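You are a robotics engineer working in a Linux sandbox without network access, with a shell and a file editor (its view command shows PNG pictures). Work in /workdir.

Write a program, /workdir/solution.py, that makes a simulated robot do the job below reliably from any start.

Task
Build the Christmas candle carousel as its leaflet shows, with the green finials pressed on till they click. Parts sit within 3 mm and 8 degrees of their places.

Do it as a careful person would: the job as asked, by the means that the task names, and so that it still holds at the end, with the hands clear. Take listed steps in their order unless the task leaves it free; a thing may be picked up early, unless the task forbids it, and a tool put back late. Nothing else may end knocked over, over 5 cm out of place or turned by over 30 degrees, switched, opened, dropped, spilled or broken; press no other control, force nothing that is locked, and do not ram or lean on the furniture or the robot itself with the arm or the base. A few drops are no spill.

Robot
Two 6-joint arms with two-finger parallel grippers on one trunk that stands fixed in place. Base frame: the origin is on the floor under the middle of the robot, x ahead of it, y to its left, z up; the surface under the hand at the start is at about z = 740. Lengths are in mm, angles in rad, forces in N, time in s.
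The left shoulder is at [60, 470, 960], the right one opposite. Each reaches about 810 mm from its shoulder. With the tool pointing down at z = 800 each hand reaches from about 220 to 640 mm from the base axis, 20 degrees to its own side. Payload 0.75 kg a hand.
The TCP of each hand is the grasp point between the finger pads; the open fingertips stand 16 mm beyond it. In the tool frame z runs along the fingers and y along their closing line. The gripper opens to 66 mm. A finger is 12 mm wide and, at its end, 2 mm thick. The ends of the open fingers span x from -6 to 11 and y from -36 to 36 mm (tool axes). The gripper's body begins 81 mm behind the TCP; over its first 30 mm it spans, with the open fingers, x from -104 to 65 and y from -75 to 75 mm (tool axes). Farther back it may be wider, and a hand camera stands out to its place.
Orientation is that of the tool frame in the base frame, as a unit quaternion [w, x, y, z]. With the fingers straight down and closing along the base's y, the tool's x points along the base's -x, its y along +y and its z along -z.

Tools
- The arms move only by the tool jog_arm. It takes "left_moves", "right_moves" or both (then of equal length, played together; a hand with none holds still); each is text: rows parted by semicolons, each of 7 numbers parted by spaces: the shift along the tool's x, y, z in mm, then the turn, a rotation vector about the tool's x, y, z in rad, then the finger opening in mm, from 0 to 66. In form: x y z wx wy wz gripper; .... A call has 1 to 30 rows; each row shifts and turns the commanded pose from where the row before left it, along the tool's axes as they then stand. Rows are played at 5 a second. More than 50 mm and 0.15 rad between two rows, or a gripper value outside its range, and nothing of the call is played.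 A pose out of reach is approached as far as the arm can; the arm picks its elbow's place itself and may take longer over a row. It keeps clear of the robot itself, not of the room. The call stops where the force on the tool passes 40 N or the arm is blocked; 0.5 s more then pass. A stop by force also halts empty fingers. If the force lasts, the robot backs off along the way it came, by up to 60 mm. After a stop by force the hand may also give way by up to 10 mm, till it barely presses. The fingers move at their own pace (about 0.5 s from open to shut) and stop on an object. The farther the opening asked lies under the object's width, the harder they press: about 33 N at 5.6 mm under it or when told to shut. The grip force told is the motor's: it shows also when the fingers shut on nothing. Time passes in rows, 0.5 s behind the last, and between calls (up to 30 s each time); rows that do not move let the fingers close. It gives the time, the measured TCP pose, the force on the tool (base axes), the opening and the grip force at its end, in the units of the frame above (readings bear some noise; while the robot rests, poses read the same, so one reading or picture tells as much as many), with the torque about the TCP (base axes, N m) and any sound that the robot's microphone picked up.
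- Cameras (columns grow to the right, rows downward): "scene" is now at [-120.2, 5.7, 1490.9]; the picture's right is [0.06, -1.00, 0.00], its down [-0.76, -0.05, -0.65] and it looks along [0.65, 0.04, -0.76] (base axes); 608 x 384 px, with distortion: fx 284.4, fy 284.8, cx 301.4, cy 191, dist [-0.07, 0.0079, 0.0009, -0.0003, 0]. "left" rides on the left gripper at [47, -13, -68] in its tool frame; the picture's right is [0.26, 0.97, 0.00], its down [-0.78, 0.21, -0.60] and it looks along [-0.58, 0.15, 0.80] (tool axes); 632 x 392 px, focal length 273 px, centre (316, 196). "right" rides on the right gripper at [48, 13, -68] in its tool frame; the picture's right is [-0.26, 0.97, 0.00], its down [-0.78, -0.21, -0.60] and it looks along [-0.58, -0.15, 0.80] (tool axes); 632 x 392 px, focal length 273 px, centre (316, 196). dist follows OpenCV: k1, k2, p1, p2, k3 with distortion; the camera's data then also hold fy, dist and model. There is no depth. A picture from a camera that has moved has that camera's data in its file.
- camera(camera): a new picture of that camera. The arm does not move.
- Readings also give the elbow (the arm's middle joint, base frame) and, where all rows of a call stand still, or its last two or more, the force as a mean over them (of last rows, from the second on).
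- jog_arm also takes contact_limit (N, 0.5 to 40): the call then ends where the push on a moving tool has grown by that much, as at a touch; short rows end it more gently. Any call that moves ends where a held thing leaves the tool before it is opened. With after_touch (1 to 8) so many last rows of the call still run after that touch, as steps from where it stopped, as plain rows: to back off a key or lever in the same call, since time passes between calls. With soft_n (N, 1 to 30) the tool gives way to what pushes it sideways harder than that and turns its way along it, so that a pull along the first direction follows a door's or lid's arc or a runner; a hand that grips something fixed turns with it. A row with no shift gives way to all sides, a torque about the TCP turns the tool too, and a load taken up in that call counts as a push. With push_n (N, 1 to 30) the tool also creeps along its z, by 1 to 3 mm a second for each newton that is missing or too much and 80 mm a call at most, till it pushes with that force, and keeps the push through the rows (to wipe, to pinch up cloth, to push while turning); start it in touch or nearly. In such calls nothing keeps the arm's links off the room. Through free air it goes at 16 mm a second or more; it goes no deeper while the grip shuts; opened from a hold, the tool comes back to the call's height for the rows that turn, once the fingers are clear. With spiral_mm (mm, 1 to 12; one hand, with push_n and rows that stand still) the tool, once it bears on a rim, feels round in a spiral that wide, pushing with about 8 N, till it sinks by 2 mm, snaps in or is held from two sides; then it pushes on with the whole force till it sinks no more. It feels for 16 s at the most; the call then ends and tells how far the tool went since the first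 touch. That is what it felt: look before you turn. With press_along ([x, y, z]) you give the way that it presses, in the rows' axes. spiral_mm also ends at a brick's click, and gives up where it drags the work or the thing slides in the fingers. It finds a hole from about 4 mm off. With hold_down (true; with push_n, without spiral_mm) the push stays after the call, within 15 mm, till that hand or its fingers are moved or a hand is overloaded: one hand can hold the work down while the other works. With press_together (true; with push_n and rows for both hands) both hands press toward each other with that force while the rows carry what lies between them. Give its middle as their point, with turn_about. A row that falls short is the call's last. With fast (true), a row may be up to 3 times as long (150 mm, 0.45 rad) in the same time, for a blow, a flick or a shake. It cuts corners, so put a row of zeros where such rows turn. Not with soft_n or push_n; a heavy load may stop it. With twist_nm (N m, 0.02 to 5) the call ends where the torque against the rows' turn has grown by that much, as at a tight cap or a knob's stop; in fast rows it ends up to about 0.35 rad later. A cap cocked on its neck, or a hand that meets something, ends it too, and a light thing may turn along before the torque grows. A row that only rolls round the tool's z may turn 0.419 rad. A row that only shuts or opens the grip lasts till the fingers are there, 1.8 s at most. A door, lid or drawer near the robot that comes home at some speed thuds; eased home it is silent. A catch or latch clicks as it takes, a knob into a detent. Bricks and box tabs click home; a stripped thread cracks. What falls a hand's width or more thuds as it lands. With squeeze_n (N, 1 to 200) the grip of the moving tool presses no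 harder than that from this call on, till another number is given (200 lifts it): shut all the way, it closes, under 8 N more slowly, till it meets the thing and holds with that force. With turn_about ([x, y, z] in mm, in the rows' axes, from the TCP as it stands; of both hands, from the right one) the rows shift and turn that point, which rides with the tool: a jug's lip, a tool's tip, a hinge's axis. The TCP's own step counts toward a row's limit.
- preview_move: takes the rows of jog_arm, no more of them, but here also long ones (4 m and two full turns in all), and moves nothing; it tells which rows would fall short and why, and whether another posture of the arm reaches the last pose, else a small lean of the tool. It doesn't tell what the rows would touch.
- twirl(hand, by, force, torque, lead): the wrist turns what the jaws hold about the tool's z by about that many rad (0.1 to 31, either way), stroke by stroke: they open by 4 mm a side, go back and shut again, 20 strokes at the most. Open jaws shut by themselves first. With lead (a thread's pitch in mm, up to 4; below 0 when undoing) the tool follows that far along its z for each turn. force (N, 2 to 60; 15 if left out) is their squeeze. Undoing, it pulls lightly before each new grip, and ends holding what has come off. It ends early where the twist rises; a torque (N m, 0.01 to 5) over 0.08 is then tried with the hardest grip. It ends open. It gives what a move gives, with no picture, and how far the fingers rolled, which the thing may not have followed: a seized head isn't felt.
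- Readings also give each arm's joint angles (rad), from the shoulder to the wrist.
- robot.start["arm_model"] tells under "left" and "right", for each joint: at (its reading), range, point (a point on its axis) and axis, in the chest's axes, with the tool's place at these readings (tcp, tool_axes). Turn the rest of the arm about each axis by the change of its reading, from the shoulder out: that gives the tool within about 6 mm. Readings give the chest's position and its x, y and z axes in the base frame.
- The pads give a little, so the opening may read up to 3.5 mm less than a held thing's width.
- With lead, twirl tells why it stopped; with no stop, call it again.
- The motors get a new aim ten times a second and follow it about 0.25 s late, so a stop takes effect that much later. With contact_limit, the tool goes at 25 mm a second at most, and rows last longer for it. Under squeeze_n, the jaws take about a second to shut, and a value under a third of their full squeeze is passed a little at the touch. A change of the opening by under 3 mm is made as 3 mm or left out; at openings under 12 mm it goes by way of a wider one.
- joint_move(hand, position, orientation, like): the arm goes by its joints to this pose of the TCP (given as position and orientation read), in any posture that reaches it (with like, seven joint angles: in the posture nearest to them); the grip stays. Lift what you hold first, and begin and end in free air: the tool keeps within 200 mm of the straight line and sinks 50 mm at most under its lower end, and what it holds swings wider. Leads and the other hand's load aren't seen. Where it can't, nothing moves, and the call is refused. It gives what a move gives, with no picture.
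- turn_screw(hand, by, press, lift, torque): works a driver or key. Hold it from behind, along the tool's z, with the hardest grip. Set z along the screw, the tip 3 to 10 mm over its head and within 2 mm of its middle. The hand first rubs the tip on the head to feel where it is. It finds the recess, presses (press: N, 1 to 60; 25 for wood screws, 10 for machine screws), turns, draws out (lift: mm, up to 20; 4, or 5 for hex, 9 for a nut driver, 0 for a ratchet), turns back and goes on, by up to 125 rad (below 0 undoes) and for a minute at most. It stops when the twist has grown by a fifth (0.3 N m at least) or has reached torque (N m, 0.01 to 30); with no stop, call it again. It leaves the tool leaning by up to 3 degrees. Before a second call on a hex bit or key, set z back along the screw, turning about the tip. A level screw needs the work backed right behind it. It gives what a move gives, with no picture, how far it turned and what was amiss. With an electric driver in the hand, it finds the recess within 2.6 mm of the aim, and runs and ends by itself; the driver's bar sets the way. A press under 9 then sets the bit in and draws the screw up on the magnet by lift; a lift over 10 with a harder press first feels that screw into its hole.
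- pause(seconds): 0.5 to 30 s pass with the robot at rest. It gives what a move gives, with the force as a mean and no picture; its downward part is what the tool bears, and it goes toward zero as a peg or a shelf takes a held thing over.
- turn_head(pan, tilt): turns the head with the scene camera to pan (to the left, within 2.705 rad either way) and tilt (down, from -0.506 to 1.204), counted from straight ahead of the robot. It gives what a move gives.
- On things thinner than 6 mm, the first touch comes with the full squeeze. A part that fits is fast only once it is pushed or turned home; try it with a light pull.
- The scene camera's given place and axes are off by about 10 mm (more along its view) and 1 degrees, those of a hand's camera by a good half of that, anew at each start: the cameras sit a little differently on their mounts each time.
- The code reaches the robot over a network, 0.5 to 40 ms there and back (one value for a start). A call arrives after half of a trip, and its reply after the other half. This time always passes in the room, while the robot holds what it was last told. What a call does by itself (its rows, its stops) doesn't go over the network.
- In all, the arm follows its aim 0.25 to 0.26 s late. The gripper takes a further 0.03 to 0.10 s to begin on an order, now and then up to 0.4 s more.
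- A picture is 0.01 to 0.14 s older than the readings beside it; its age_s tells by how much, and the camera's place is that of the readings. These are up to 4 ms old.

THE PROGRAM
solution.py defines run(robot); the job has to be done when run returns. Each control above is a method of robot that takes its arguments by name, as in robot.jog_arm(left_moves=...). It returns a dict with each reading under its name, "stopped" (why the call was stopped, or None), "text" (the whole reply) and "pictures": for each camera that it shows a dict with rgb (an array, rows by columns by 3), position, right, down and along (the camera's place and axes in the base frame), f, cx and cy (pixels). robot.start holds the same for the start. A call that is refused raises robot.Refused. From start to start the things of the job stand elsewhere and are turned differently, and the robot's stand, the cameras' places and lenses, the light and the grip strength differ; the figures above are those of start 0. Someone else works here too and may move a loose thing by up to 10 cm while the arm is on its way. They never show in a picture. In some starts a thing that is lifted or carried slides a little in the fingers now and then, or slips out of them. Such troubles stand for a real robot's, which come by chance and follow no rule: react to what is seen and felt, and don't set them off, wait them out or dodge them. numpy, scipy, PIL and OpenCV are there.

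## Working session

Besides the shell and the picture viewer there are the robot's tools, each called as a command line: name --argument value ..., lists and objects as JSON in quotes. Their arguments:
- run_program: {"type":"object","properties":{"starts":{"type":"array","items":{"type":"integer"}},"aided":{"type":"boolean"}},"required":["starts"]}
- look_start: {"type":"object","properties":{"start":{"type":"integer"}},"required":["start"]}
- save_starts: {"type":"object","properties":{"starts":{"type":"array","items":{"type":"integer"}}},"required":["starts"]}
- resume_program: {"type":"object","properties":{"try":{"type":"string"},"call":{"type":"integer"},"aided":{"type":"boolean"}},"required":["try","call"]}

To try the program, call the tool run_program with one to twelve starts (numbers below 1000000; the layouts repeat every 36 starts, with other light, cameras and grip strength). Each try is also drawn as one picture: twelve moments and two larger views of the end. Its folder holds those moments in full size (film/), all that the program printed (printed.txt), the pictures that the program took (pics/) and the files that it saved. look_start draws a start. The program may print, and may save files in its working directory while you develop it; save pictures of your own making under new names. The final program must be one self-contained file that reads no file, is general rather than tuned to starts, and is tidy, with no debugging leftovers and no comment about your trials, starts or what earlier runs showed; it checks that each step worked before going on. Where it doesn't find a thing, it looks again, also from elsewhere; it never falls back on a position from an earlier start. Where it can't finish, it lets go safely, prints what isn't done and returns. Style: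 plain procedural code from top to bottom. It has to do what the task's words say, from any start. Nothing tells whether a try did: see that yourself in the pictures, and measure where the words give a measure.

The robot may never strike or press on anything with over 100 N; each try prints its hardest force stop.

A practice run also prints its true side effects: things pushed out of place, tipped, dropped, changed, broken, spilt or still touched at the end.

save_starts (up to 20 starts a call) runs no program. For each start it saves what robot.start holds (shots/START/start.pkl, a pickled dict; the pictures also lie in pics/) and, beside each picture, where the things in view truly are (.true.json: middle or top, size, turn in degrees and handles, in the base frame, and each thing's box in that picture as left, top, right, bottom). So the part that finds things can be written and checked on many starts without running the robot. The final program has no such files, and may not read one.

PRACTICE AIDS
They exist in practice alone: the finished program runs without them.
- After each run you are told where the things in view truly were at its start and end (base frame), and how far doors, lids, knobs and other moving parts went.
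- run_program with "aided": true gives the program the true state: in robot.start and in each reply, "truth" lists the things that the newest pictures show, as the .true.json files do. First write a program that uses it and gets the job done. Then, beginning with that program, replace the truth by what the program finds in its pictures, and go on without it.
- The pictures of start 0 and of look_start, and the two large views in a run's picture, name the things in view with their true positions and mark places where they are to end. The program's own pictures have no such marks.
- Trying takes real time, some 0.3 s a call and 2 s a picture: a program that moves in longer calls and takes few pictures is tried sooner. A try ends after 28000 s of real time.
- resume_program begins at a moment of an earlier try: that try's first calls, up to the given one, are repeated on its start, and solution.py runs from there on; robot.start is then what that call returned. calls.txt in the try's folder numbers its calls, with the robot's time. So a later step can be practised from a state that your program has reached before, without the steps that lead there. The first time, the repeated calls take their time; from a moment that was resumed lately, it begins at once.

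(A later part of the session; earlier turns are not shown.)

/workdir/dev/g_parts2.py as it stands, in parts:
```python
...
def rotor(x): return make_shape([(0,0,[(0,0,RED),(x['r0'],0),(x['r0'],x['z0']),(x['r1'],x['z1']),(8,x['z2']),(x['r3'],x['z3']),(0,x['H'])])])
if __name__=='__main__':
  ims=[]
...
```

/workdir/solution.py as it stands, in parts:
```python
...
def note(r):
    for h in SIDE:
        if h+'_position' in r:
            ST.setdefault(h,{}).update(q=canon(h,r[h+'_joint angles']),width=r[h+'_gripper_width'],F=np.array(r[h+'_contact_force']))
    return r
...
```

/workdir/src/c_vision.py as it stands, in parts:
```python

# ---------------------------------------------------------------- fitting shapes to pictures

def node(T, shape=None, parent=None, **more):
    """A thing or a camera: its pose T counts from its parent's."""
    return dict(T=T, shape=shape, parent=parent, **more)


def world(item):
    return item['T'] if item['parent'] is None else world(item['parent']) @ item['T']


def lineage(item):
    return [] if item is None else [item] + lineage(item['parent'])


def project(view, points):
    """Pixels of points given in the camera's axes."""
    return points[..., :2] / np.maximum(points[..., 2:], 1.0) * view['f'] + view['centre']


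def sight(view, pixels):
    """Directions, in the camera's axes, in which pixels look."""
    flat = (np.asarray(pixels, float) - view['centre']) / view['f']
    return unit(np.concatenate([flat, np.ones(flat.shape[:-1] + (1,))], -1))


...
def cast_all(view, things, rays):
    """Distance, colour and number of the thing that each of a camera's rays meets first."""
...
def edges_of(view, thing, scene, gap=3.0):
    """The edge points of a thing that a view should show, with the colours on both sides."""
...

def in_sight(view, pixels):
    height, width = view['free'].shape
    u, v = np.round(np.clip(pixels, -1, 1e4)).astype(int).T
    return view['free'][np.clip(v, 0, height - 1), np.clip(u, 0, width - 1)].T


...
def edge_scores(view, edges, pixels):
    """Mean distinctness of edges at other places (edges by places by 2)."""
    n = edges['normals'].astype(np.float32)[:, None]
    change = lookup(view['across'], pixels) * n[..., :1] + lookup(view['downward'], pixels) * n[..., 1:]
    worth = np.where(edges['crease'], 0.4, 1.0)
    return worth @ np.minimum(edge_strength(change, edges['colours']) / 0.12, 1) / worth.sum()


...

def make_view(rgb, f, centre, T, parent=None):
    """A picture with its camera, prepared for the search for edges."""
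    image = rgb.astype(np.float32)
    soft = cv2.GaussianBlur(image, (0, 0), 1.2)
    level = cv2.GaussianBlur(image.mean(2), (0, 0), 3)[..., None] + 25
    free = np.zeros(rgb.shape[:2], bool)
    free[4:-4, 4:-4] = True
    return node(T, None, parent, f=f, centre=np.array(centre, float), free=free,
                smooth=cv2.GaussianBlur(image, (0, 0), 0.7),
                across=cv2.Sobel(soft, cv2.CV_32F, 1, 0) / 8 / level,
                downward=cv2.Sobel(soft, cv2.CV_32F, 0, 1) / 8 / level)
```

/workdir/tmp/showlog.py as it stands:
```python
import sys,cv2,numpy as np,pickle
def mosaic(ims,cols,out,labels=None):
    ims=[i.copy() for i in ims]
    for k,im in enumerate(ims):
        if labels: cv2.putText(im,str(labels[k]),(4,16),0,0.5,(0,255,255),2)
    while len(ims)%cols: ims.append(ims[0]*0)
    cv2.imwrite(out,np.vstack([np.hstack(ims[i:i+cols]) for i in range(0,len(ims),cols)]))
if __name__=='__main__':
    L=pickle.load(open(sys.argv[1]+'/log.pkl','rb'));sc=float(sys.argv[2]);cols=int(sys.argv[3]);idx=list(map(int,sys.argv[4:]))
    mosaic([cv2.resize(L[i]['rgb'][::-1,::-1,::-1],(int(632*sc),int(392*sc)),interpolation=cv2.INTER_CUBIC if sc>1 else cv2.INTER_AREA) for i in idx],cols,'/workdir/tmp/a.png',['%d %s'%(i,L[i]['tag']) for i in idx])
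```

View /workdir/tmp/a.png

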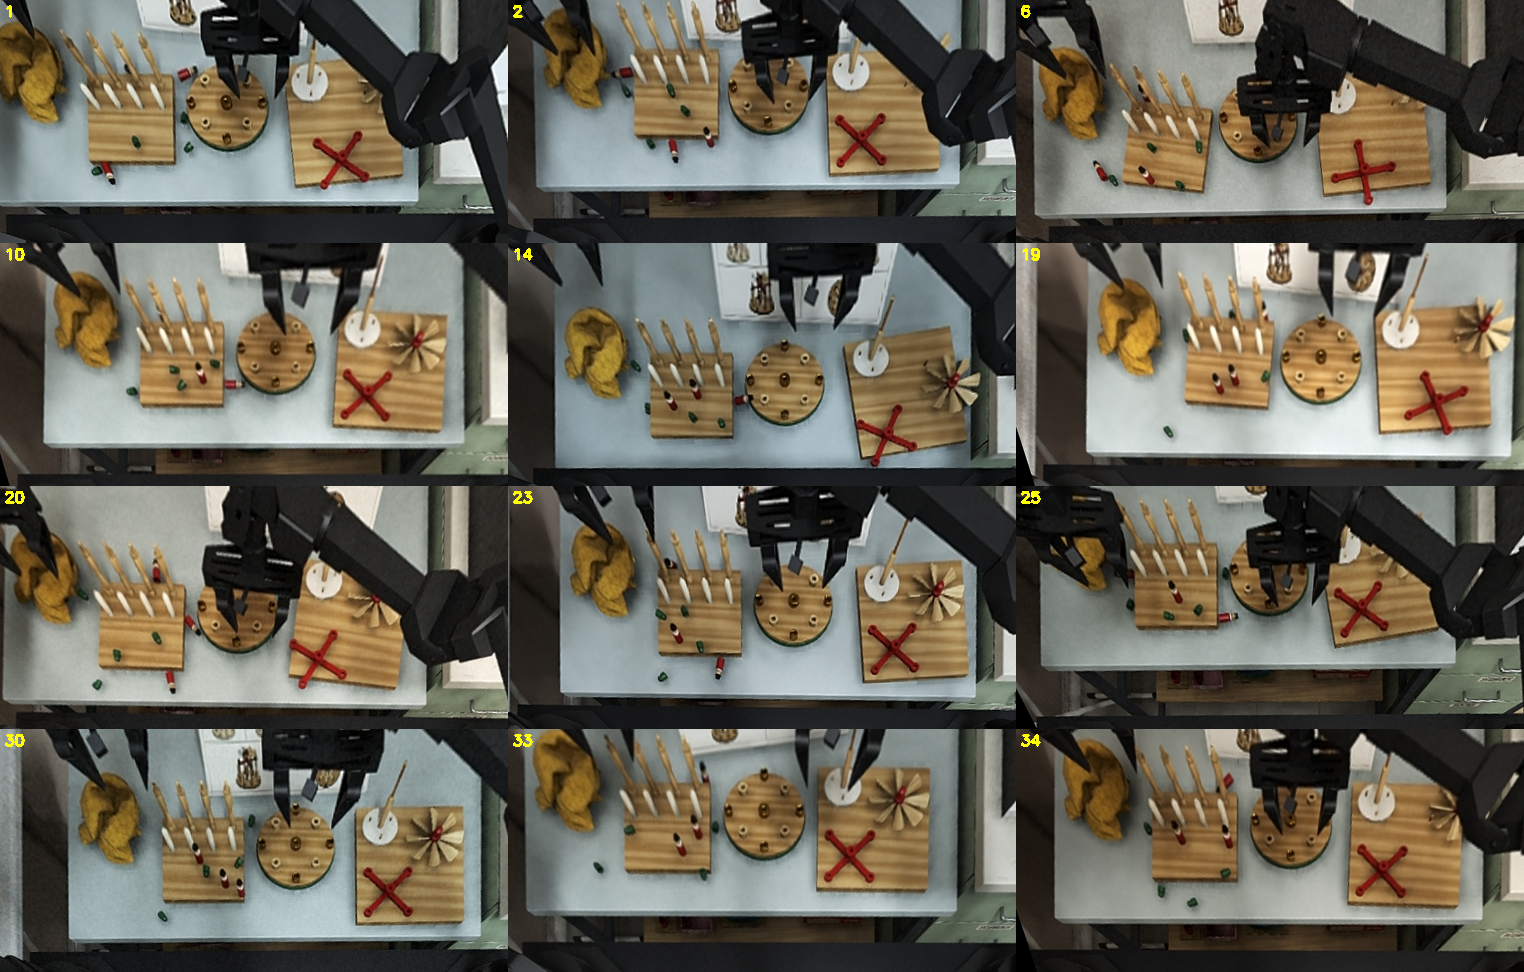

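```bash
cd /workdir && mkdir -p old && cp -r src old/src0 && cp -r dev old/dev0 && cat > src/a_geom.py <<'E'
"""Builds the candle carousel in the leaflet's order: platform, singers, pillars, cross, finials, candles, rotor.

All things are found by laying their known shapes on the edges in the pictures. The arms are calibrated against the
carousel's base. One hand sets a part while the other hand's camera watches, so that part and seat are seen from two
sides. Lengths are in mm, angles in rad, poses are 4 by 4 matrices.
"""
import cv2
import numpy as np
from scipy.optimize import least_squares
from scipy.spatial import ConvexHull
from scipy.spatial.transform import Rotation


class Trouble(Exception):
    """A step did not work."""


# ---------------------------------------------------------------- poses

def length(v):
    return np.linalg.norm(v, axis=-1)


def unit(v):
    return np.asarray(v, float) / np.maximum(length(v), 1e-12)[..., None]


def wrap(a, period=2 * np.pi):
    return (a + period / 2) % period - period / 2


def angle(a, b):
    return np.arccos(np.clip((unit(a) * unit(b)).sum(-1), -1, 1))


def shift(position):
    position = np.asarray(position, float)
    T = np.tile(np.eye(4), position.shape[:-1] + (1, 1))
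    T[..., :3, 3] = position
    return T


def rise(height):
    return shift(np.multiply.outer(height, [0, 0, 1]))


def hinge(axis, a):
    i, j = (axis + 1) % 3, (axis + 2) % 3
    T = np.tile(np.eye(4), np.shape(a) + (1, 1))
    T[..., i, i] = T[..., j, j] = np.cos(a)
    T[..., j, i], T[..., i, j] = np.sin(a), -np.sin(a)
    return T


def rx(a):
    return hinge(0, a)


def ry(a):
    return hinge(1, a)


def rz(a):
    return hinge(2, a)


def twist(x):
    """The pose that a shift and a rotation vector make."""
    T = shift(x[:3])
    T[:3, :3] = cv2.Rodrigues(np.array(x[3:], float))[0]
    return T


def inverse(T):
    return np.linalg.inv(T)


def between(A, B):
    """Shift and rotation vector, in the axes of A, that lead from pose A to pose B."""
    D = inverse(A) @ B
    return np.concatenate([D[..., :3, 3], Rotation.from_matrix(D[..., :3, :3]).as_rotvec()], -1)


def apply(T, points):
    points = np.asarray(points, float)
    return points @ np.swapaxes(T[..., :3, :3], -1, -2) + (T[..., None, :3, 3] if points.ndim > 1 else T[..., :3, 3])


def heading(v):
    return np.arctan2(v[..., 1], v[..., 0])


def lean(T):
    return np.arccos(np.clip(T[..., 2, 2], -1, 1))


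def grid(*values):
    """All combinations of the values, one in a row."""
    return np.stack(np.meshgrid(*values, indexing='ij'), -1).reshape(-1, len(values)).astype(float)


def around(count, period=2 * np.pi):
    return np.arange(count) * period / count


def ring(radius, count, first=0.0):
    return radius * np.c_[np.cos(first + around(count)), np.sin(first + around(count))]
E
cat > src/b_shapes.py <<'E'
# ---------------------------------------------------------------- shapes of the things

UNKNOWN, WOOD, YELLOW, RED, GREEN, PALE, BLACK = range(7)
TABLE_TOP, BOARD = 740.0, 18.0


def make_shape(lathes=(), blocks=(), bulk=()):
    """A shape of upright turned pieces and eight-cornered blocks. A piece is (x, y, profile); its profile runs
    upward on the outside in rows (radius, height), with a colour where a new one begins. The bulk is what the hands
    keep clear of: upright rounded boxes (x, y, half length, half width, radius, bottom, top)."""
    cones, rims, lines, solids = [], [], [], []
    corners = [(x + s * (a + r), y + s * (b + r), z) for x, y, a, b, r, *ends in bulk for s, z in zip((-1, 1), ends)]
    for x, y, profile in lathes:
        paint, last = UNKNOWN, None
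        for low, high in zip(profile, profile[1:]):
            (r0, z0), (r1, z1) = low[:2], high[:2]
            paint = low[2] if len(low) > 2 else paint
            facing = unit([z1 - z0, r0 - r1])
            cones.append((x, y, r0, z0, r1, z1 if abs(z1 - z0) > 0.02 else z0 + 0.02, paint))
            if last is not None:
                rims.append((x, y, r0, z0, *last, *facing, len(low) > 2 or last @ facing < 0.6))
            last = facing
            corners += [(x - r1, y - r1, z1), (x + r1, y + r1, z1)]
    for points, paint in blocks:
        lines += [np.r_[points[i], points[i + step]] for i in range(8) for step in (1, 2, 4) if not i & step]
        corners += list(points)
        solids.append((ConvexHull(points).equations, paint))
    low, high = np.min(corners, 0), np.max(corners, 0)
    return dict(cones=np.reshape(cones, (-1, 7)), rims=np.reshape(rims, (-1, 9)), lines=np.reshape(lines, (-1, 6)),
                blocks=solids, bulk=np.reshape(bulk, (-1, 7)), middle=(low + high) / 2, reach=length(high - low) / 2)


def posts(places, radius, bottom, top):
    return [(x, y, 0, 0, radius, bottom, top) for x, y in places]


def slab(half_x, half_y, bottom, top, colour=None):
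    """A box; one without a colour is only a space to keep out of."""
    blocks = [] if colour is None else [(grid((-half_x, half_x), (-half_y, half_y), (bottom, top)), colour)]
    return make_shape(blocks=blocks, bulk=[(0, 0, half_x, half_y, 0, bottom, top)])


def turned(profile, stages, lathes=(), blocks=(), bulk=()):
    """A shape round one turned piece, whose bulk is given in stages (radius, bottom, top)."""
    return make_shape([(0, 0, profile), *lathes], blocks, [(0, 0, 0, 0, *stage) for stage in stages] + list(bulk))


def collars(places, outer, inner, top, colour):
    return [(x, y, [(0, 17.3, colour), (outer, 17.3), (outer, top), (inner, top), (inner, 17.3)]) for x, y in places]


SOCKETS, CUPS, PEGS = ring(73.5, 4, np.pi / 4), ring(89, 4), ring(31, 3)
BLADE = np.array([(r, s * half, z) for r, half in ((12, 3.2), (74, 15)) for s in (-1, 1) for z in (-0.6, 0.6)])

SHAPES = dict(
    base=turned([(0, 0, GREEN), (103.6, 0), (104.6, 1), (104.6, 8.5), (101.7, 9.5, WOOD), (101.7, 16.3), (100.7, 17.3),
                 (0, 17.3)], [(104.6, 0, 9.5), (101.7, 9.5, 17.5), (13.8, 17, 30)],
                collars([(0, 0)], 13.75, 4.2, 30.1, YELLOW) + collars(SOCKETS, 11.4, 5.25, 30.1, WOOD)
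                + collars(CUPS, 10.2, 8.25, 30.5, YELLOW),
                bulk=posts(SOCKETS, 11.4, 17, 30) + posts(CUPS, 10.2, 17, 30.5)),
    rack=slab(107, 111, 0, BOARD, WOOD),
    board=slab(155, 141, 0, BOARD, WOOD),
    platform=turned([(0, -18, YELLOW), (2, -18), (3.5, -16.5), (3.5, -5.9, PALE), (46, -5.9), (46, 0), (6.85, 0, WOOD),
                     (6.85, 77), (5.85, 78), (2.75, 78, YELLOW), (2.75, 150), (1.75, 151), (0, 151)],
                    [(46, -6, 0), (7, 0, 78), (3, 78, 151)],
                    [(x, y, [(0, 0, WOOD), (2.75, 0), (2.75, 8.4), (1.75, 9.4), (0, 9.4)]) for x, y in PEGS],
                    bulk=posts(PEGS, 3, 0, 9.4)),
    singer=turned([(0, 0, RED), (9.5, 0), (8.6, 26), (6.5, 28.8, PALE), (7.6, 29.2), (7.6, 32), (4.6, 32.6, WOOD),
                   (6.3, 35.2), (6.3, 37.7), (5, 41.3, BLACK), (7.4, 41.3), (7.4, 42.8), (5.3, 42.8), (5.8, 50),
                   (0, 50)], [(9.5, 0, 28), (7.6, 28, 50)]),
    pillar=turned([(0, 0, WOOD), (3, 0), (4.5, 1.5), (4.5, 11), (9.1, 11), (9.1, 18.3), (6.3, 23.5), (7.95, 32),
                   (7.7, 39), (6, 56), (5.9, 67.4), (8.3, 73.8), (8.5, 99.3), (7, 103.5), (9, 108), (9, 111.5),
                   (3.9, 111.5), (3.9, 127.5), (2.4, 129), (0, 129)], [(4.5, 0, 11), (9, 11, 111.5), (4, 111.5, 129)]),
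    cross=turned([(0, 0, RED), (12.5, 0), (12.5, 21.7), (4, 21.7), (4, 0)], [(12.5, 0, 22)],
                 [(x, y, [(0, 0, RED), (11, 0), (11, 7.5), (4.5, 7.5), (4.5, 0)]) for x, y in ring(73.5, 4)],
                 [(apply(rz(a), grid((8, 66), (-7, 7), (0, 7))), RED) for a in around(4)],
                 posts(ring(73.5, 4), 11, 0, 7.5) + [(0, 0, 70, 7, 0, 0, 7), (0, 0, 7, 70, 0, 0, 7)]),
    finial=turned([(0, 0, GREEN), (8.5, 0), (8.1, 11), (5.6, 14), (7, 17.5), (4.9, 22), (0, 24)],
                  [(8.5, 0, 12), (7, 12, 24)]),
    candle=turned([(0, 0, PALE), (6, 0), (7, 1), (7, 60), (3.1, 67), (0, 67.5)], [(7, 0, 64), (3, 64, 73)]),
    rotor=turned([(0, 0, RED), (12.9, 0), (12.9, 14.9), (9, 17.2), (8.8, 31), (5.4, 34.7), (0, 37)],
                 [(75, 0, 14.5), (9, 14.5, 37)],
                 blocks=[(apply(rise(7.2) @ rz(a) @ rx(0.455), BLADE), WOOD) for a in around(8)]))

PAD_X, FINGERTIP = 2.5, 16.0


def finger_shape(width):
    """The two wedges of the fingers at this opening, in the tool's axes."""
    sections = (((4.8, 0, FINGERTIP), (20, 5.1, -30)), ((4.8, 1.65, FINGERTIP), (15.3, 24, -30)))
    wedge = np.array([((PAD_X if z > 0 else 1) + s * half, width / 2 + y, z)
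                      for s in (-1, 1) for face in sections for half, y, z in face])
    return make_shape(blocks=[(wedge * [1, side, 1], BLACK) for side in (-1, 1)])
E
python3 - <<'E'
s=open('/workdir/src/c_vision.py').read()
s=s.replace('''
# ---------------------------------------------------------------- fitting shapes to pictures
''','''# ---------------------------------------------------------------- fitting shapes to pictures

EDGE_NOISE = 1.3


def edge_signs():
    """For two colours: the rgb weights that grow from the first to the second, or zeros if none do."""
    signs = np.zeros((7, 7, 3), np.float32)
    for others, colour, sign in (([WOOD, YELLOW, GREEN, PALE, BLACK, UNKNOWN], RED, (1.5, -2.5, 0.5)),
                                 ([WOOD, YELLOW, PALE, UNKNOWN], GREEN, (-2.4, 2.0, -0.8)),
                                 ([PALE], WOOD, (1.5, 0.3, -2.0)), ([PALE], YELLOW, (1.0, 0.3, -2.2)),
                                 ([WOOD, PALE, UNKNOWN], BLACK, (-0.7, -0.7, -0.7))):
        signs[others, colour], signs[colour, others] = sign, np.negative(sign)
    return signs


EDGE_SIGN = edge_signs()

''')
i=s.index('def make_view')
s=s[:i]+'''def colour_names(image):
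    red, green, blue = np.moveaxis(image + 4, -1, 0)
    warm, cold = red / green, blue / green
    return np.select([(warm > 2.0) & (cold > 0.62) & (red > 30), (warm < 0.72) & (cold < 0.92) & (green > 18),
                      (image.max(2) < 48) & (cold > 0.7), (warm > 1.1) & (cold < 0.3), (warm > 1.08) & (cold < 0.74),
                      (warm < 1.25) & (cold > 0.7)], [RED, GREEN, BLACK, YELLOW, WOOD, PALE], UNKNOWN).astype(np.uint8)


def make_view(rgb, f, centre, T, parent=None):
    """A picture with its camera, prepared for the search for edges."""
    image = rgb.astype(np.float32)
    smooth, soft = cv2.GaussianBlur(image, (0, 0), 0.7), cv2.GaussianBlur(image, (0, 0), 1.2)
    level = cv2.GaussianBlur(image.mean(2), (0, 0), 3)[..., None] + 25
    free = np.zeros(rgb.shape[:2], bool)
    free[4:-4, 4:-4] = True
    return node(T, None, parent, f=f, centre=np.array(centre, float), free=free, smooth=smooth,
                colours=colour_names(smooth), across=cv2.Sobel(soft, cv2.CV_32F, 1, 0) / 8 / level,
                downward=cv2.Sobel(soft, cv2.CV_32F, 0, 1) / 8 / level)
'''
s=s.replace('''def in_sight(view, pixels):
    height, width = view['free'].shape
    u, v = np.round(np.clip(pixels, -1, 1e4)).astype(int).T
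    return view['free'][np.clip(v, 0, height - 1), np.clip(u, 0, width - 1)].T
''','''def value_at(image, pixels):
    places = np.clip(pixels + 0.5, 0, np.array(image.shape[::-1]) - 1).astype(int)
    return image[places[..., 1], places[..., 0]]


def in_sight(view, pixels):
    return value_at(view['free'], pixels)
''')
open('/workdir/src/c_vision.py','w').write(s)
E
cat > src/d_arm.py <<'E'
# ---------------------------------------------------------------- the arms' geometry

UPPER_ARM, FOREARM, HAND = np.array([59.55, 0, 300]), 300.0, 199.75
LOWEST = np.array([-2.0, -1.8, 0.04, -3.05, -1.83, -3.05])
HIGHEST = np.array([2.0, 1.25, 2.85, 3.05, 2.2, 3.05])
POINTING_DOWN = ry(np.pi)
ARMS, THINGS, SURROUNDINGS = [], [], []


def make_arm(robot, name, side):
    mount = shift([48.8, -12.5 * side, -67.7]) @ rz(-0.26 * side) @ ry(-0.638) @ rz(np.pi / 2)
    return dict(robot=robot, name=name, side=side, shoulder=np.array([60, 470.0 * side, 960]), mount=mount,
                offsets=np.zeros(6), flange=np.eye(4), command=None, opening=66.0, held=None, fixes=[])


def other_arm(arm):
    return ARMS[arm is ARMS[0]]


def links(arm, q):
    """Poses of shoulder, elbow, wrist and tool at the joint angles q."""
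    q = np.moveaxis(np.asarray(q, float), -1, 0)
    shoulder = shift(arm['shoulder']) @ rz(q[0]) @ ry(q[1])
    elbow = shoulder @ shift(UPPER_ARM) @ ry(q[2])
    wrist = elbow @ rise(FOREARM) @ rz(q[3]) @ ry(q[4])
    return shoulder, elbow, wrist, wrist @ rise(HAND) @ rz(q[5])


def tool_at(arm, q):
    """Where the calibrated tool is when the joints read q."""
    return links(arm, q + arm['offsets'])[3] @ arm['flange']


def joints_for(arm, T, bent):
    """Joint readings that bring the tool to T with the wrist bent this way (1 or -1); the arm is straight if T is
    out of reach."""
    T = T @ inverse(arm['flange'])
    wrist = T[..., :3, 3] - HAND * T[..., :3, 2] - arm['shoulder']
    upper, kink = length(UPPER_ARM), np.arctan2(UPPER_ARM[0], UPPER_ARM[2])
    bend = np.arccos(np.clip((length(wrist) ** 2 - upper ** 2 - FOREARM ** 2) / (2 * upper * FOREARM), -1, 1))
    pitch = (np.arctan2(length(wrist[..., :2]), wrist[..., 2])
             - np.arctan2(FOREARM * np.sin(bend), upper + FOREARM * np.cos(bend)))
    rest = ry(-pitch - bend) @ rz(-heading(wrist)) @ T
    return np.stack([heading(wrist), pitch - kink, bend + kink,
                     np.arctan2(bent * rest[..., 1, 2], bent * rest[..., 0, 2]), bent * lean(rest),
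                     np.arctan2(bent * rest[..., 2, 1], -bent * rest[..., 2, 0])], -1) - arm['offsets']


def wrist_bent(arm, q):
    return np.sign(q[..., 4] + arm['offsets'][4])


def strain(arm, q, steering=True):
    """A cost of joint angles, endless where they are of no use. Steering needs a bent wrist."""
    margin = np.minimum(q - LOWEST, HIGHEST - q).min(-1)
    bend, wrist = q[..., 2] - 0.2, np.abs(q[..., 4] + arm['offsets'][4]) if steering else 1.0
    cost = (3 * np.maximum(0.25 - margin, 0) + 2 * np.maximum(0.6 - bend, 0) + 4 * np.maximum(0.55 - wrist, 0)
            + 0.1 * q[..., 3] ** 2 + 0.03 * q[..., 5] ** 2)
    return np.where((margin > 0.07) & (bend > 0.27) & (wrist > 0.3), cost, np.inf)


def play_of(arm, q):
    """How far each joint's command lies off its reading under the arm's weight, and the friction's share to
    either side of that."""
    shoulder, elbow, wrist, tool = (T[:3] for T in links(arm, q))
    places = np.array([shoulder[:, 3]] * 2 + [elbow[:, 3]] + [wrist[:, 3]] * 3)
    axes = np.array([(0, 0, 1), shoulder[:, 1], elbow[:, 1], elbow[:, 2], wrist[:, 1], tool[:, 2]])
    torque = np.zeros(6)
    for mass, middle, joints in ((0.8, places[3] + 90 * axes[5], 6), (0.75, (places[2] + places[3]) / 2, 3),
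                                 (0.8, 0.3 * places[1] + 0.7 * places[2], 2)):
        torque[:joints] += (np.cross(middle - places[:joints], [0, 0, -0.00981 * mass]) * axes[:joints]).sum(1)
    sag = [0, -4.3, 0, 0, -0.3, 0] - torque * [0, 2.85, 1.45, 13, 6, 0]
    friction = [2.3, 10.2, 4.6, 2.1, 3.9, 1.2] + np.abs(torque) * [0, 1.45, 0, 0, 0, 0]
    return sag / 1000, friction / 1000
E
cat > src/e_clear.py <<'E'
# ---------------------------------------------------------------- keeping clear of things

def hand_balls():
    """Balls (x, y, z, radius) that fill the shut hand, and for each the side of the finger that it is on."""
    balls = []
    for z, count in ((15.1, 4), (13, 4), (10, 3), (6, 3), (1, 3), (-5, 3), (-13, 3), (-23, 3), (-35, 3), (-52, 3)):
        radius = min(0.8 + 0.24 * (FINGERTIP - z), 13)
        half = min(4.8 + 0.33 * (FINGERTIP - z), 26) - 0.8 * radius
        balls += [(PAD_X + x, side * radius, z, radius, side)
                  for x in np.linspace(-half, half, count) for side in (-1, 1)]
    balls += [(x, y, -85, 16, 0) for x, y in grid((-16, 14), np.linspace(-62, 62, 7))]
    balls += [(-6, 0, -120, 33, 0), (-6, 0, -145, 33, 0), (-55, 0, -116, 27, 0), (-82, 0, -116, 29, 0),
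              (57, 0, -82, 27, 0), (0, 0, -170, 42, 0), (0, 0, -200, 45, 0)]
    return np.array(balls)[:, :4], np.array(balls)[:, 4]


HAND_BALLS, FINGER_SIDES = hand_balls()


def balls_of(shape):
    """Balls that roughly fill a part."""
    balls = []
    for x, y, half_x, half_y, radius, bottom, top in shape['bulk']:
        if radius > 20:
            balls += [(*place, (bottom + top) / 2, 9) for place in ring(radius - 8, 20)]
        elif radius > 0:
            inset = min(radius, (top - bottom) / 2)
            balls += [(x, y, z, radius) for z in np.linspace(bottom + inset, top - inset, int((top - bottom) / 11) + 1)]
    return np.array(balls)


def arm_balls(arm, q, width, load=None):
    """Middles and radii of balls that fill hand, forearm and load, and how unsure the place of each is."""
    local = HAND_BALLS + np.outer(FINGER_SIDES, [0, width / 2, 0, 0])
    doubt = np.clip(1 + (FINGERTIP - local[:, 2]) / 45, 1, 4)
    if load is not None:
        balls = balls_of(load['shape'])
        local = np.r_[local, np.c_[apply(load['T'], balls[:, :3]), balls[:, 3]]]
        doubt = np.r_[doubt, np.ones(len(balls))]
    forearm = apply(links(arm, q + arm['offsets'])[1], grid([0], [0], [0, 70, 130, 190, 245]))
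    return (np.concatenate([apply(tool_at(arm, q), local[:, :3]), forearm], -2),
            np.r_[local[:, 3], [42] * 5], np.r_[doubt, [4] * 5])


def distances(points, things, beyond=np.inf):
    """Distances from points to the bulk of the things; those past beyond are not worked out."""
    flat = points.reshape(-1, 3).astype(np.float32)
    nearest = np.broadcast_to(beyond, points.shape[:-1]).astype(np.float32).ravel()
    squares = (flat ** 2).sum(1)
    for thing in things:
        T, shape = world(thing).astype(np.float32), thing['shape']
        middle = apply(T, shape['middle']).astype(np.float32)
        near = np.nonzero(squares - flat @ (2 * middle) + middle @ middle < (nearest + float(shape['reach'])) ** 2)[0]
        if len(near):
            px, py, pz = T[:3, :3].T @ (flat[near] - T[:3, 3]).T
            least = nearest[near]
            for x, y, half_x, half_y, radius, bottom, top in shape['bulk'].tolist():
                dx, dy = np.maximum(np.abs(px - x) - half_x, 0), np.maximum(np.abs(py - y) - half_y, 0)
                out, up = np.sqrt(dx * dx + dy * dy) - radius, np.maximum(bottom - pz, pz - top)
                least = np.minimum(least, np.sqrt(np.maximum(out, 0) ** 2 + np.maximum(up, 0) ** 2))
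            nearest[near] = least
    return nearest.reshape(points.shape[:-1])


def room(arm, q, width, things, load=None, enough=8.0):
    """The least gap between the arm at q and the things, in mm at the fingertips; other parts need more."""
    middles, radii, doubt = arm_balls(arm, q, width, load)
    return ((distances(middles, things, radii + enough * doubt) - radii) / doubt).min(-1)


HAND_BULK = make_shape(bulk=[(PAD_X, 0, 8, 40, 4, -10, 16), (0, 0, 20, 55, 6, -70, -10), (0, 0, 25, 70, 6, -100, -70),
                             (-17, 0, 82, 22, 6, -138, -62), (0, 0, 0, 0, 45, -245, -100)])
FOREARM_BULK = make_shape(bulk=[(0, 0, 0, 0, 48, -45, 345)])


def arm_bulk(arm, q):
    return [node(tool_at(arm, q), HAND_BULK), node(links(arm, q)[1], FOREARM_BULK)]


def resting(*but):
    """The things that are in no hand, but for those given."""
    left_out = [arm['held'] for arm in ARMS] + list(but)
    return [thing for thing in THINGS if not any(thing is other for other in left_out)]


def obstacles(*but):
    return resting(*but) + SURROUNDINGS
E
cat > src/f_move.py <<'E'
# ---------------------------------------------------------------- moving the arms

def hear(reply):
    """Notes the readings of a reply."""
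    for arm in ARMS:
        name, mirror = arm['name'], -arm['side']
        q = np.array(reply[name + '_joint angles'])[[0, 1, 3, 4, 5, 6]] * [mirror, 1, 1, mirror, 1, mirror]
        arm.update(q=q, width=reply[name + '_gripper_width'], force=np.array(reply[name + '_contact_force']))
    return reply


def joint_move(arm, command):
    """Sends the joints to a command; tells whether they went."""
    T, mirror = links(arm, command)[3], -arm['side']
    try:
        reply = hear(arm['robot'].joint_move(
            hand=arm['name'], position=T[:3, 3].tolist(),
            orientation=np.roll(Rotation.from_matrix(T[:3, :3]).as_quat(), 1).tolist(),
            like=np.insert(command * [mirror, 1, 1, mirror, 1, mirror], 2, 0).tolist()))
    except arm['robot'].Refused as refusal:
        dbg('REFUSED', arm['name'], refusal, command)
        return False
    dbg(reply['stopped'] and ('JM STOPPED', reply['stopped']))
    arm['command'] = None if reply['stopped'] or np.abs(arm['q'] - command).max() > 0.15 else command
    return arm['command'] is not None


def jog(arm, rows, **options):
    text = ';'.join(' '.join('%.5f' % value for value in (*row, arm['opening'])) for row in rows)
    reply = hear(arm['robot'].jog_arm(**{arm['name'] + '_moves': text}, **options))
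    if reply['stopped'] or 'out of reach' in reply['text'] or 'push_n' in options:
        dbg('JOG', arm['name'], reply['stopped'], reply['text'][:300])
        arm['command'] = None
    return reply


def grip(arm, opening):
    arm['opening'] = float(opening)
    return jog(arm, np.zeros((2, 6)))


def follow(arm, path, **options):
    """Leads the joints through the readings on a path, allowing for sag and friction. Returns the last reply."""
    if arm['command'] is None and not joint_move(arm, arm['q'] + play_of(arm, arm['q'])[0]):
        arm['command'] = arm['q']
    commands, last = [arm['command']], arm['q']
    for q in path:
        sag, friction = play_of(arm, q)
        taut = np.clip(commands[-1] - last - sag, -friction, friction)
        moved = np.clip((q - last) / 0.0002, -1, 1)
        commands.append(q + sag + moved * friction + (1 - np.abs(moved)) * taut)
        last = q
    poses = links(arm, commands)[3]
    rows = []
    for start, end in zip(poses, poses[1:]):
        step = between(start, end)
        count = int(max(length(step[:3]) / 49, length(step[3:]) / 0.148)) + 1
        rows += [between(twist(step * k / count), twist(step * (k + 1) / count)) for k in range(count)]
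    arm['command'] = commands[-1]
    for first in range(0, len(rows), 30):
        reply = jog(arm, rows[first:first + 30], **options)
        if arm['command'] is None:
            break
    return reply


def glide(arm, T, pace=8.0, **options):
    """Moves the tool straight to T, by so many mm a row."""
    start = tool_at(arm, arm['q'])
    step = between(start, T)
    count = int(max(length(step[:3]), 150 * length(step[3:])) / pace) + 2
    shares = np.arange(1, count + 1) / count
    poses = np.array([start @ twist(step * share) for share in 1.5 * shares - 0.5 * shares ** 2])
    path = joints_for(arm, poses, wrist_bent(arm, arm['q']))
    if np.abs(np.diff(np.r_[[arm['q']], path], axis=0)).max() > 0.6:
        raise Trouble('the wrist cannot follow')
    return follow(arm, path, **options)


def route(arm, goal):
    """Joint angles to pass on a free way to the goal: straight if possible, else with the arm raised."""
    things = obstacles() + arm_bulk(other_arm(arm), other_arm(arm)['q'])
    start, raising = arm['q'], np.array([0, -1, 0.25, 0, 0, 0])
    best, best_room = None, 0.0
    wanted = min(10, 0.8 * room(arm, np.array([start, goal]), arm['width'], things, arm['held'], 14).min())
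    for first, second in sorted(grid(*[(0, 0.15, 0.35, 0.6)] * 2).tolist(), key=sum):
        stops = [start] + [np.clip(q + by * raising, LOWEST + 0.1, HIGHEST - 0.1)
                           for q, by in ((start, first), (goal, second)) if by] + [goal]
        passed = np.concatenate([np.linspace(a, b, int(np.abs((b - a) * [3, 3, 2, 1, 1, 0.6]).max() / 0.06) + 2)
                                 for a, b in zip(stops, stops[1:])])
        tips = tool_at(arm, passed)[:, :3, 3]
        away = np.minimum(length(tips - tips[0]), length(tips - tips[-1]))
        least = (room(arm, passed, arm['width'], things, arm['held'], 14) / np.clip(away / 6, max(wanted, 1), 12)).min()
        if least > best_room:
            best, best_room = stops[1:], least
        if least >= 1:
            break
    dbg(best_room < 1 and ('route room', arm['name'], best_room, wanted))
    return best if best_room > 0.45 else None


def travel(arm, goal):
    """Moves the arm through free air to these joint readings."""
    stops = route(arm, goal)
    if stops is None:
        raise Trouble('no free way for the %s arm' % arm['name'])
    for q in stops:
        sag, friction = play_of(arm, q)
        if not joint_move(arm, q + sag + np.sign(q - arm['q']) * friction):
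            raise Trouble('the %s arm did not get there' % arm['name'])


def parking(arm):
    return np.array([0.0, -0.75, 2.0, 0.0, 1.6, 0.0])


def park(arm):
    if np.abs(arm['q'] - parking(arm)).max() > 0.1:
        travel(arm, parking(arm))
E
cat > src/g_look.py <<'E'
# ---------------------------------------------------------------- looking

def look_from_head(robot):
    picture = robot.camera(camera='scene')['pictures']['scene']
    lens = np.array([[picture['f'], 0, picture['cx']], [0, picture.get('fy', picture['f']), picture['cy']], [0, 0, 1]])
    ideal = lens.copy()
    ideal[1, 1] = picture['f']
    T = shift(picture['position'])
    T[:3, :3] = Rotation.from_matrix(np.c_[picture['right'], picture['down'], picture['along']]).as_matrix()
    rgb = cv2.undistort(picture['rgb'], lens, np.array(picture.get('dist', np.zeros(5))), None, ideal)
    view = make_view(rgb, picture['f'], (picture['cx'] - 0.5, picture['cy'] - 0.5), T)
    dbg_view(view, rgb, None)
    return view


def look(arm, masked=True):
    """A picture of the hand's camera. Its parent is the tool, on which a held thing then hangs too."""
    picture = arm['robot'].camera(camera=arm['name'])['pictures'][arm['name']]
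    tool = node(tool_at(arm, arm['q']), finger_shape(arm['width']))
    view = make_view(picture['rgb'], picture['f'], (picture['cx'] - 0.5, picture['cy'] - 0.5), arm['mount'], tool)
    if arm['held'] is not None:
        arm['held']['parent'] = tool
    if masked:
        height, width = view['free'].shape
        rows, columns = np.arange(1, height, 3), np.arange(1, width, 3)
        owner = cast_all(view, [tool], sight(view, grid(rows, columns)[:, ::-1]))[2].reshape(len(rows), len(columns))
        covered = cv2.resize((owner + 1).astype(np.float32), (width, height))
        view['free'] &= cv2.dilate(covered, np.ones((7, 7))) < 0.5
    dbg_view(view, picture['rgb'], arm)
    return view


def viewpoint(arm, target, ranges, slope, azimuth=None, others=None, ignored=(), sights=None):
    """Joint readings from which the hand's camera sees the target from one of the ranges, looking down by about this
    slope and, if given, along about one of these azimuths. It keeps clear of the others, by default the other arm."""
    others = arm_bulk(other_arm(arm), other_arm(arm)['q']) if others is None else others
    eye = arm['mount'][:3, 3]
    ray = unit(np.array([0, 0, 55]) - eye)
    spin, tilt, distance = grid(around(24), np.arange(-0.35, 0.95, 0.17), ranges).T
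    poses = shift(target) @ rz(spin) @ ry(-tilt) @ POINTING_DOWN @ shift(-eye - np.outer(distance, ray))
    poses, distance = np.r_[poses, poses], np.r_[distance, distance]
    q = joints_for(arm, poses, np.repeat([1, -1], len(spin)))
    gaze = poses[:, :3, :3] @ ray
    cost = (strain(arm, q, steering=False) + 4 * (np.arcsin(-gaze[:, 2]) - slope) ** 2
            + np.abs(distance - ranges[0]) / 80 + 0.1 * np.abs(q - arm['q']).sum(1))
    if azimuth is not None:
        cost += 2 * (wrap(heading(gaze)[:, None] - np.ravel(azimuth)) ** 2).min(1)
    few = np.argsort(cost)[:min(150, np.isfinite(cost).sum())]
    if len(few):
        gap = room(arm, q[few], 66, obstacles() + others, arm['held'], 12)
        cost = cost[few] + np.where(gap < 7, np.inf, 0.15 * (12 - gap))
        for aim in [target] if sights is None else sights:
            line = aim + np.linspace(0.08, 0.9, 32)[:, None, None] * (apply(poses[few], eye) - aim)
            cost += 0.5 * (6 - distances(line, obstacles(*ignored) + others[2:], 6).min(0))
        if np.isfinite(cost.min()):
            return q[few[cost.argmin()]]
    raise Trouble('the %s hand has no view of the place' % arm['name'])


def look_at(arm, target, ranges, slope, azimuth=None, ignored=()):
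    travel(arm, viewpoint(arm, np.asarray(target, float), ranges, slope, azimuth, ignored=ignored))
    grip(arm, 66)
    return look(arm)
E
cat > build.py <<'E'
import glob,sys,re,ast
def source(dev,extra=None):
    s='\n\n'.join(open(f).read() for f in sorted(glob.glob('/workdir/src/*.py')))
    if dev: return s+'\n\n'+open('/workdir/dev/hooks.py').read()+('\n'+open(extra).read() if extra else '')+'\nrun=dbg_wrap(run)\n'
    drop=set()
    for n in ast.walk(ast.parse(s)):
        if isinstance(n,ast.Expr) and isinstance(n.value,ast.Call) and getattr(n.value.func,'id','').startswith('dbg'):
            drop|=set(range(n.lineno,n.end_lineno+1))
    return ''.join(l for i,l in enumerate(s.splitlines(True),1) if i not in drop).replace(' as refusal:',':')
if __name__=='__main__':
    dev=sys.argv[1]=='dev'
    s=source(dev,sys.argv[2] if len(sys.argv)>2 else None);compile(s,'s','exec')
    open('/workdir/solution.py','w').write(s);print(len(s.splitlines()),'lines')
E
```

```text
(no output)
```

```bash
cd /workdir && cat > src/h_find.py <<'E'
# ---------------------------------------------------------------- finding things

def upright(height, turns=1, period=np.pi):
    return rise(height) @ rz(around(turns, period))


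def lying(height, tilt, turns):
    return rz(around(turns)) @ rise(height) @ ry(np.radians(tilt))


# For each kind: how many there are, its main colour, the height of that colour's middle, and the ways it may rest.
KINDS = dict(
    base=dict(count=1, colour=WOOD, heart=17, stances=upright(0, 8, np.pi / 2)),
    board=dict(count=1, colour=WOOD, heart=18, stances=upright(0, 30)),
    rack=dict(count=1, colour=WOOD, heart=18, stances=upright(0, 30)),
    cross=dict(count=1, colour=RED, heart=11, stances=upright(0, 12, np.pi / 2)),
    rotor=dict(count=1, colour=RED, heart=18, stances=upright(0, 5, np.pi / 4)),
    platform=dict(count=1, colour=WOOD, heart=40, stances=upright(6.5)),
    candle=dict(count=4, colour=PALE, heart=35, stances=upright(-12)),
    pillar=dict(count=4, colour=WOOD, heart=85, stances=upright(-11)),
    singer=dict(count=3, colour=RED, heart=14,
                stances=np.r_[upright(0), lying(9.5, 91.5, 20), lying(8.4, 62, 12), lying(5.6, 36, 8)]),
    finial=dict(count=4, colour=GREEN, heart=10, stances=np.r_[upright(0), lying(9.7, 99, 16), lying(6.5, 50, 6)]))


def every(kind):
    return [thing for thing in THINGS if thing['kind'] == kind]


def the(kind):
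    return every(kind)[0]


def make_thing(kind, T):
    return node(T, SHAPES[kind], kind=kind, seat=None)


def heart(thing):
    return apply(world(thing), [0, 0, KINDS[thing['kind']]['heart']])


def loosely(thing, sideways, upward, tilt, spin):
    """A thing with the spread of its pose, given in the room's axes, as fit wants it."""
    axes = np.kron(np.eye(2), world(thing)[:3, :3])
    return thing, axes.T @ np.diag(np.square([sideways, sideways, upward, tilt, tilt, spin])) @ axes


def backdrop():
    return SURROUNDINGS[:1] + THINGS


def skin_of(view, thing, edges, scene):
    """Points on a thing that the view should show, with their colours."""
    T = inverse(world(view)) @ world(thing)
    pixels = project(view, apply(T, edges['local']))
    rays = sight(view, grid(*np.linspace(pixels.min(0), pixels.max(0), 16)[1:-1].T))
    depth, colour, owner = cast_all(view, scene, rays)
    return apply(inverse(T), rays[owner == 0] * depth[owner == 0, None]), colour[owner == 0]


def likeness(view, thing, scene, shifts):
    """For the thing shifted by each of these: how well its edges and how well its colours agree with the view."""
    scene = [thing] + [other for other in scene if other is not thing]
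    edges = edges_of(view, thing, scene, 5.0)
    if len(edges['local']) < 6:
        return np.zeros((2, len(shifts)))
    skin, colours = skin_of(view, thing, edges, scene)
    to_camera = inverse(world(view))
    moved = (shifts @ to_camera[:3, :3].T).astype(np.float32)
    on_edge, on_skin = (project(view, apply(to_camera @ world(thing), points).astype(np.float32)[:, None] + moved)
                        for points in (edges['local'], skin))
    seen = in_sight(view, on_skin)
    agree = (seen & (value_at(view['colours'], on_skin) == colours[:, None])).sum(0)
    return np.array([edge_scores(view, edges, on_edge), agree / (0.7 * seen.sum(0) + 0.3 * len(skin) + 1)])


def covered_by(view, things, margin):
    """Which pixels of the view these things cover."""
    height, width = view['free'].shape
    rows, columns = np.arange(1, height, 3), np.arange(1, width, 3)
    owner = cast_all(view, things, sight(view, grid(rows, columns)[:, ::-1]))[2].reshape(len(rows), len(columns))
    covered = cv2.resize((owner >= 0).astype(np.float32), (width, height))
    return cv2.dilate(covered, np.ones((2 * margin + 1,) * 2)) > 0.5


def on_level(view, pixels, height):
    """Where the rays of these pixels meet a level plane."""
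    camera = world(view)
    rays = sight(view, pixels) @ camera[:3, :3].T
    return camera[:3, 3] + rays * (height - camera[2, 3]) / np.minimum(rays[:, 2:], -1e-3)


def flat_things():
    return every('base') + every('rack') + every('board')


def guesses(view, kind, stances, middle=(470, 30), reach=(280, 620), most=8):
    """The poses in which the view is most like showing a thing of this kind."""
    about = KINDS[kind]
    known = resting() if about['count'] == 1 else resting(*flat_things())
    view = dict(view, free=view['free'] & ~covered_by(view, resting(*flat_things()), 1))
    mask = ((view['colours'] == about['colour']) & view['free']).astype(np.uint8)
    mask = cv2.morphologyEx(cv2.morphologyEx(mask, cv2.MORPH_OPEN, np.ones((3, 3))), cv2.MORPH_CLOSE, np.ones((13, 13)))
    pixels = np.argwhere(mask[::2, ::2])[:, ::-1] * 2
    tile = pixels // 60 @ [1, 100]
    found = []
    for floor in (TABLE_TOP, TABLE_TOP + BOARD):
        places = on_level(view, pixels, floor + np.median(apply(stances, [0, 0, about['heart']])[:, 2]))
        inside = (np.abs(places[:, :2] - middle) < reach).all(1)
        for number in np.unique(tile[inside]):
            here = inside & (tile == number)
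            raised = distances(places[here] * [1, 1, 0] + [0, 0, TABLE_TOP + 12], flat_things()) < 1
            if not (raised == (floor > TABLE_TOP)).any():
                continue
            for stance in stances:
                to_heart = apply(stance, [0, 0, about['heart']])
                feet = on_level(view, pixels[here], floor + to_heart[2]) - to_heart
                thing = make_thing(kind, shift(feet.mean(0)) @ stance)
                edges, colours = likeness(view, thing, SURROUNDINGS[:1] + flat_things(), feet - feet.mean(0))
                score = edges * colours ** 2
                found.append((score.max(), shift(feet[score.argmax()]) @ stance))
    return sorted(found, key=lambda guess: -guess[0])[:most]
E
cat > dev/common.py <<'E'
import sys,pickle,glob,os,time,json
sys.path.insert(0,'/workdir/tmp');sys.path.insert(0,'/workdir')
def dbg(*a): pass
dbg_view=dbg_draw=dbg_save=dbg
for f in sorted(glob.glob('/workdir/src/*.py')): exec(compile(open(f).read(),f,'exec'))
np.set_printoptions(precision=2,suppress=True,linewidth=200)
from showlog import mosaic
exec(open('/workdir/dev/draw.py').read())
def truth(s):
    seen={}
    for f in glob.glob(f'/workdir/shots/{s%36}/pics/*.true.json'):
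        for t in json.load(open(f))['things']: seen[t['name'],tuple(t['centre'])]=t
    return list(seen.values())
E
cat > dev/draw.py <<'E'
def draw(v,things,scene=(),sc=2,box=None,flip=True):
    rgb=v['rgb'] if 'rgb' in v else np.clip(v['smooth'],0,255).astype(np.uint8)
    scene=list(things)+[o for o in scene if not any(o is t for t in things)]
    PX=[]
    for t in things:
        e=edges_of(v,t,scene,3)
        PX.append((project(v,apply(inverse(world(v))@world(t),e['local'])),e['crease']))
    if isinstance(box,str):
        a=np.concatenate([p for p,_ in PX]+[project(v,apply(inverse(world(v))@world(things[0]),things[0]['shape']['middle']))[None]]);c=(a.min(0)+a.max(0))/2;r=(a.max(0)-a.min(0)).max()/2+12
        x0,y0=c-r;size=(sc,sc);sc=sc/(2*r)
    elif box is not None: x0,y0=box[:2];size=(int(box[2]*sc),int(box[3]*sc))
    else: x0=y0=0;size=(int(rgb.shape[1]*sc),int(rgb.shape[0]*sc))
    im=cv2.warpAffine(rgb[:,:,::-1],np.array([[sc,0,-x0*sc],[0,sc,-y0*sc]],float),size,flags=cv2.INTER_CUBIC)
    for px,cr in PX:
        for p,c in zip(px,cr): cv2.circle(im,tuple(int(round(k)) for k in (p-[x0,y0])*sc),1,(255,255,0) if c else (255,0,255),-1)
    return im[::-1,::-1].copy() if flip and v['parent'] is not None else im
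E
cat > dev/t_scene.py <<'E'
from common import *
class R:
    def __init__(s,d): s.d=d
    def camera(s,camera): return s.d
SURROUNDINGS[:]=[node(shift([560,0,TABLE_TOP]),slab(400,900,-40,0,PALE))]
ims=[]
PAL=np.array([(255,0,255),(60,130,190),(0,220,255),(0,0,255),(0,200,0),(220,220,220),(0,0,0)],np.uint8)
for s in (10,14,19,23,30,33):
    d=pickle.load(open(f'/workdir/shots/{s}/start.pkl','rb'));v=look_from_head(R(d));THINGS[:]=[]
    for kind in ('board','base','rack'):
        t0=time.time();g=guesses(v,kind,KINDS[kind]['stances']);t=make_thing(kind,g[0][1])
        fit([v],[t],[loosely(t,10,20,.01,.1)],backdrop(),(3,2,2));THINGS.append(t);v['free']&=~covered_by(v,[t],0)
        print(s,kind,round(g[0][0],2),t['T'][:3,3],round(np.degrees(heading(t['T'][:,0]))),round(t['share'],2),round(time.time()-t0,1))
    v['free'][:]=True
    ims.append(draw(v,THINGS,backdrop(),1.6,(130,120,320,160)))
    if s in(14,19,30): ims.append(cv2.resize(PAL[v['colours']][120:280,130:450],ims[0].shape[1::-1],interpolation=0))
mosaic(ims,3,'/workdir/tmp/a.png')
print(make_arm(None,'left',1)['mount'].T)
E
cd dev && OMP_NUM_THREADS=1 python3 t_scene.py
```

```text
10 board 0.44 [ 478.81 -299.68  729.28] -4 0.89 1.9
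10 base 0.58 [517.58   2.89 744.33] 0 0.82 0.6
10 rack 0.56 [497.44 252.8  726.48] -1 0.88 1.1
14 board 0.42 [ 420.28 -319.45  728.01] 9 0.79 1.7
14 base 0.56 [437.51   0.05 742.12] 0 0.89 0.5
14 rack 0.57 [414.44 244.25 729.52] 0 0.81 0.8
19 board 0.53 [ 473.42 -363.37  742.73] 4 0.86 2.2
19 base 0.58 [481.13 -71.14 759.83] -1 0.84 0.7
19 rack 0.6 [490.71 164.17 745.41] 86 0.82 1.3
23 board 0.36 [ 469.45 -342.99  720.64] 4 0.59 2.0
23 base 0.5 [495.76 -22.22 741.39] 0 0.81 0.5
23 rack 0.59 [478.57 222.03 738.44] 90 0.78 0.8
30 board 0.5 [ 461.26 -353.82  723.4 ] 0 0.86 2.3
30 base 0.53 [499.62 -49.3  736.54] 0 0.82 0.6
30 rack 0.52 [469.14 196.41 732.75] 1 0.71 1.0
33 board 0.54 [ 535.05 -227.21  749.74] -1 0.9 2.8
33 base 0.57 [556.37  52.   765.48] 0 0.82 0.8
33 rack 0.6 [553.37 305.43 739.81] 0 0.85 1.4
[[  0.26   0.97   0.     0.  ]
 [ -0.78   0.21  -0.6    0.  ]
 [ -0.58   0.15   0.8    0.  ]
 [ 48.8  -12.5  -67.7    1.  ]]
```

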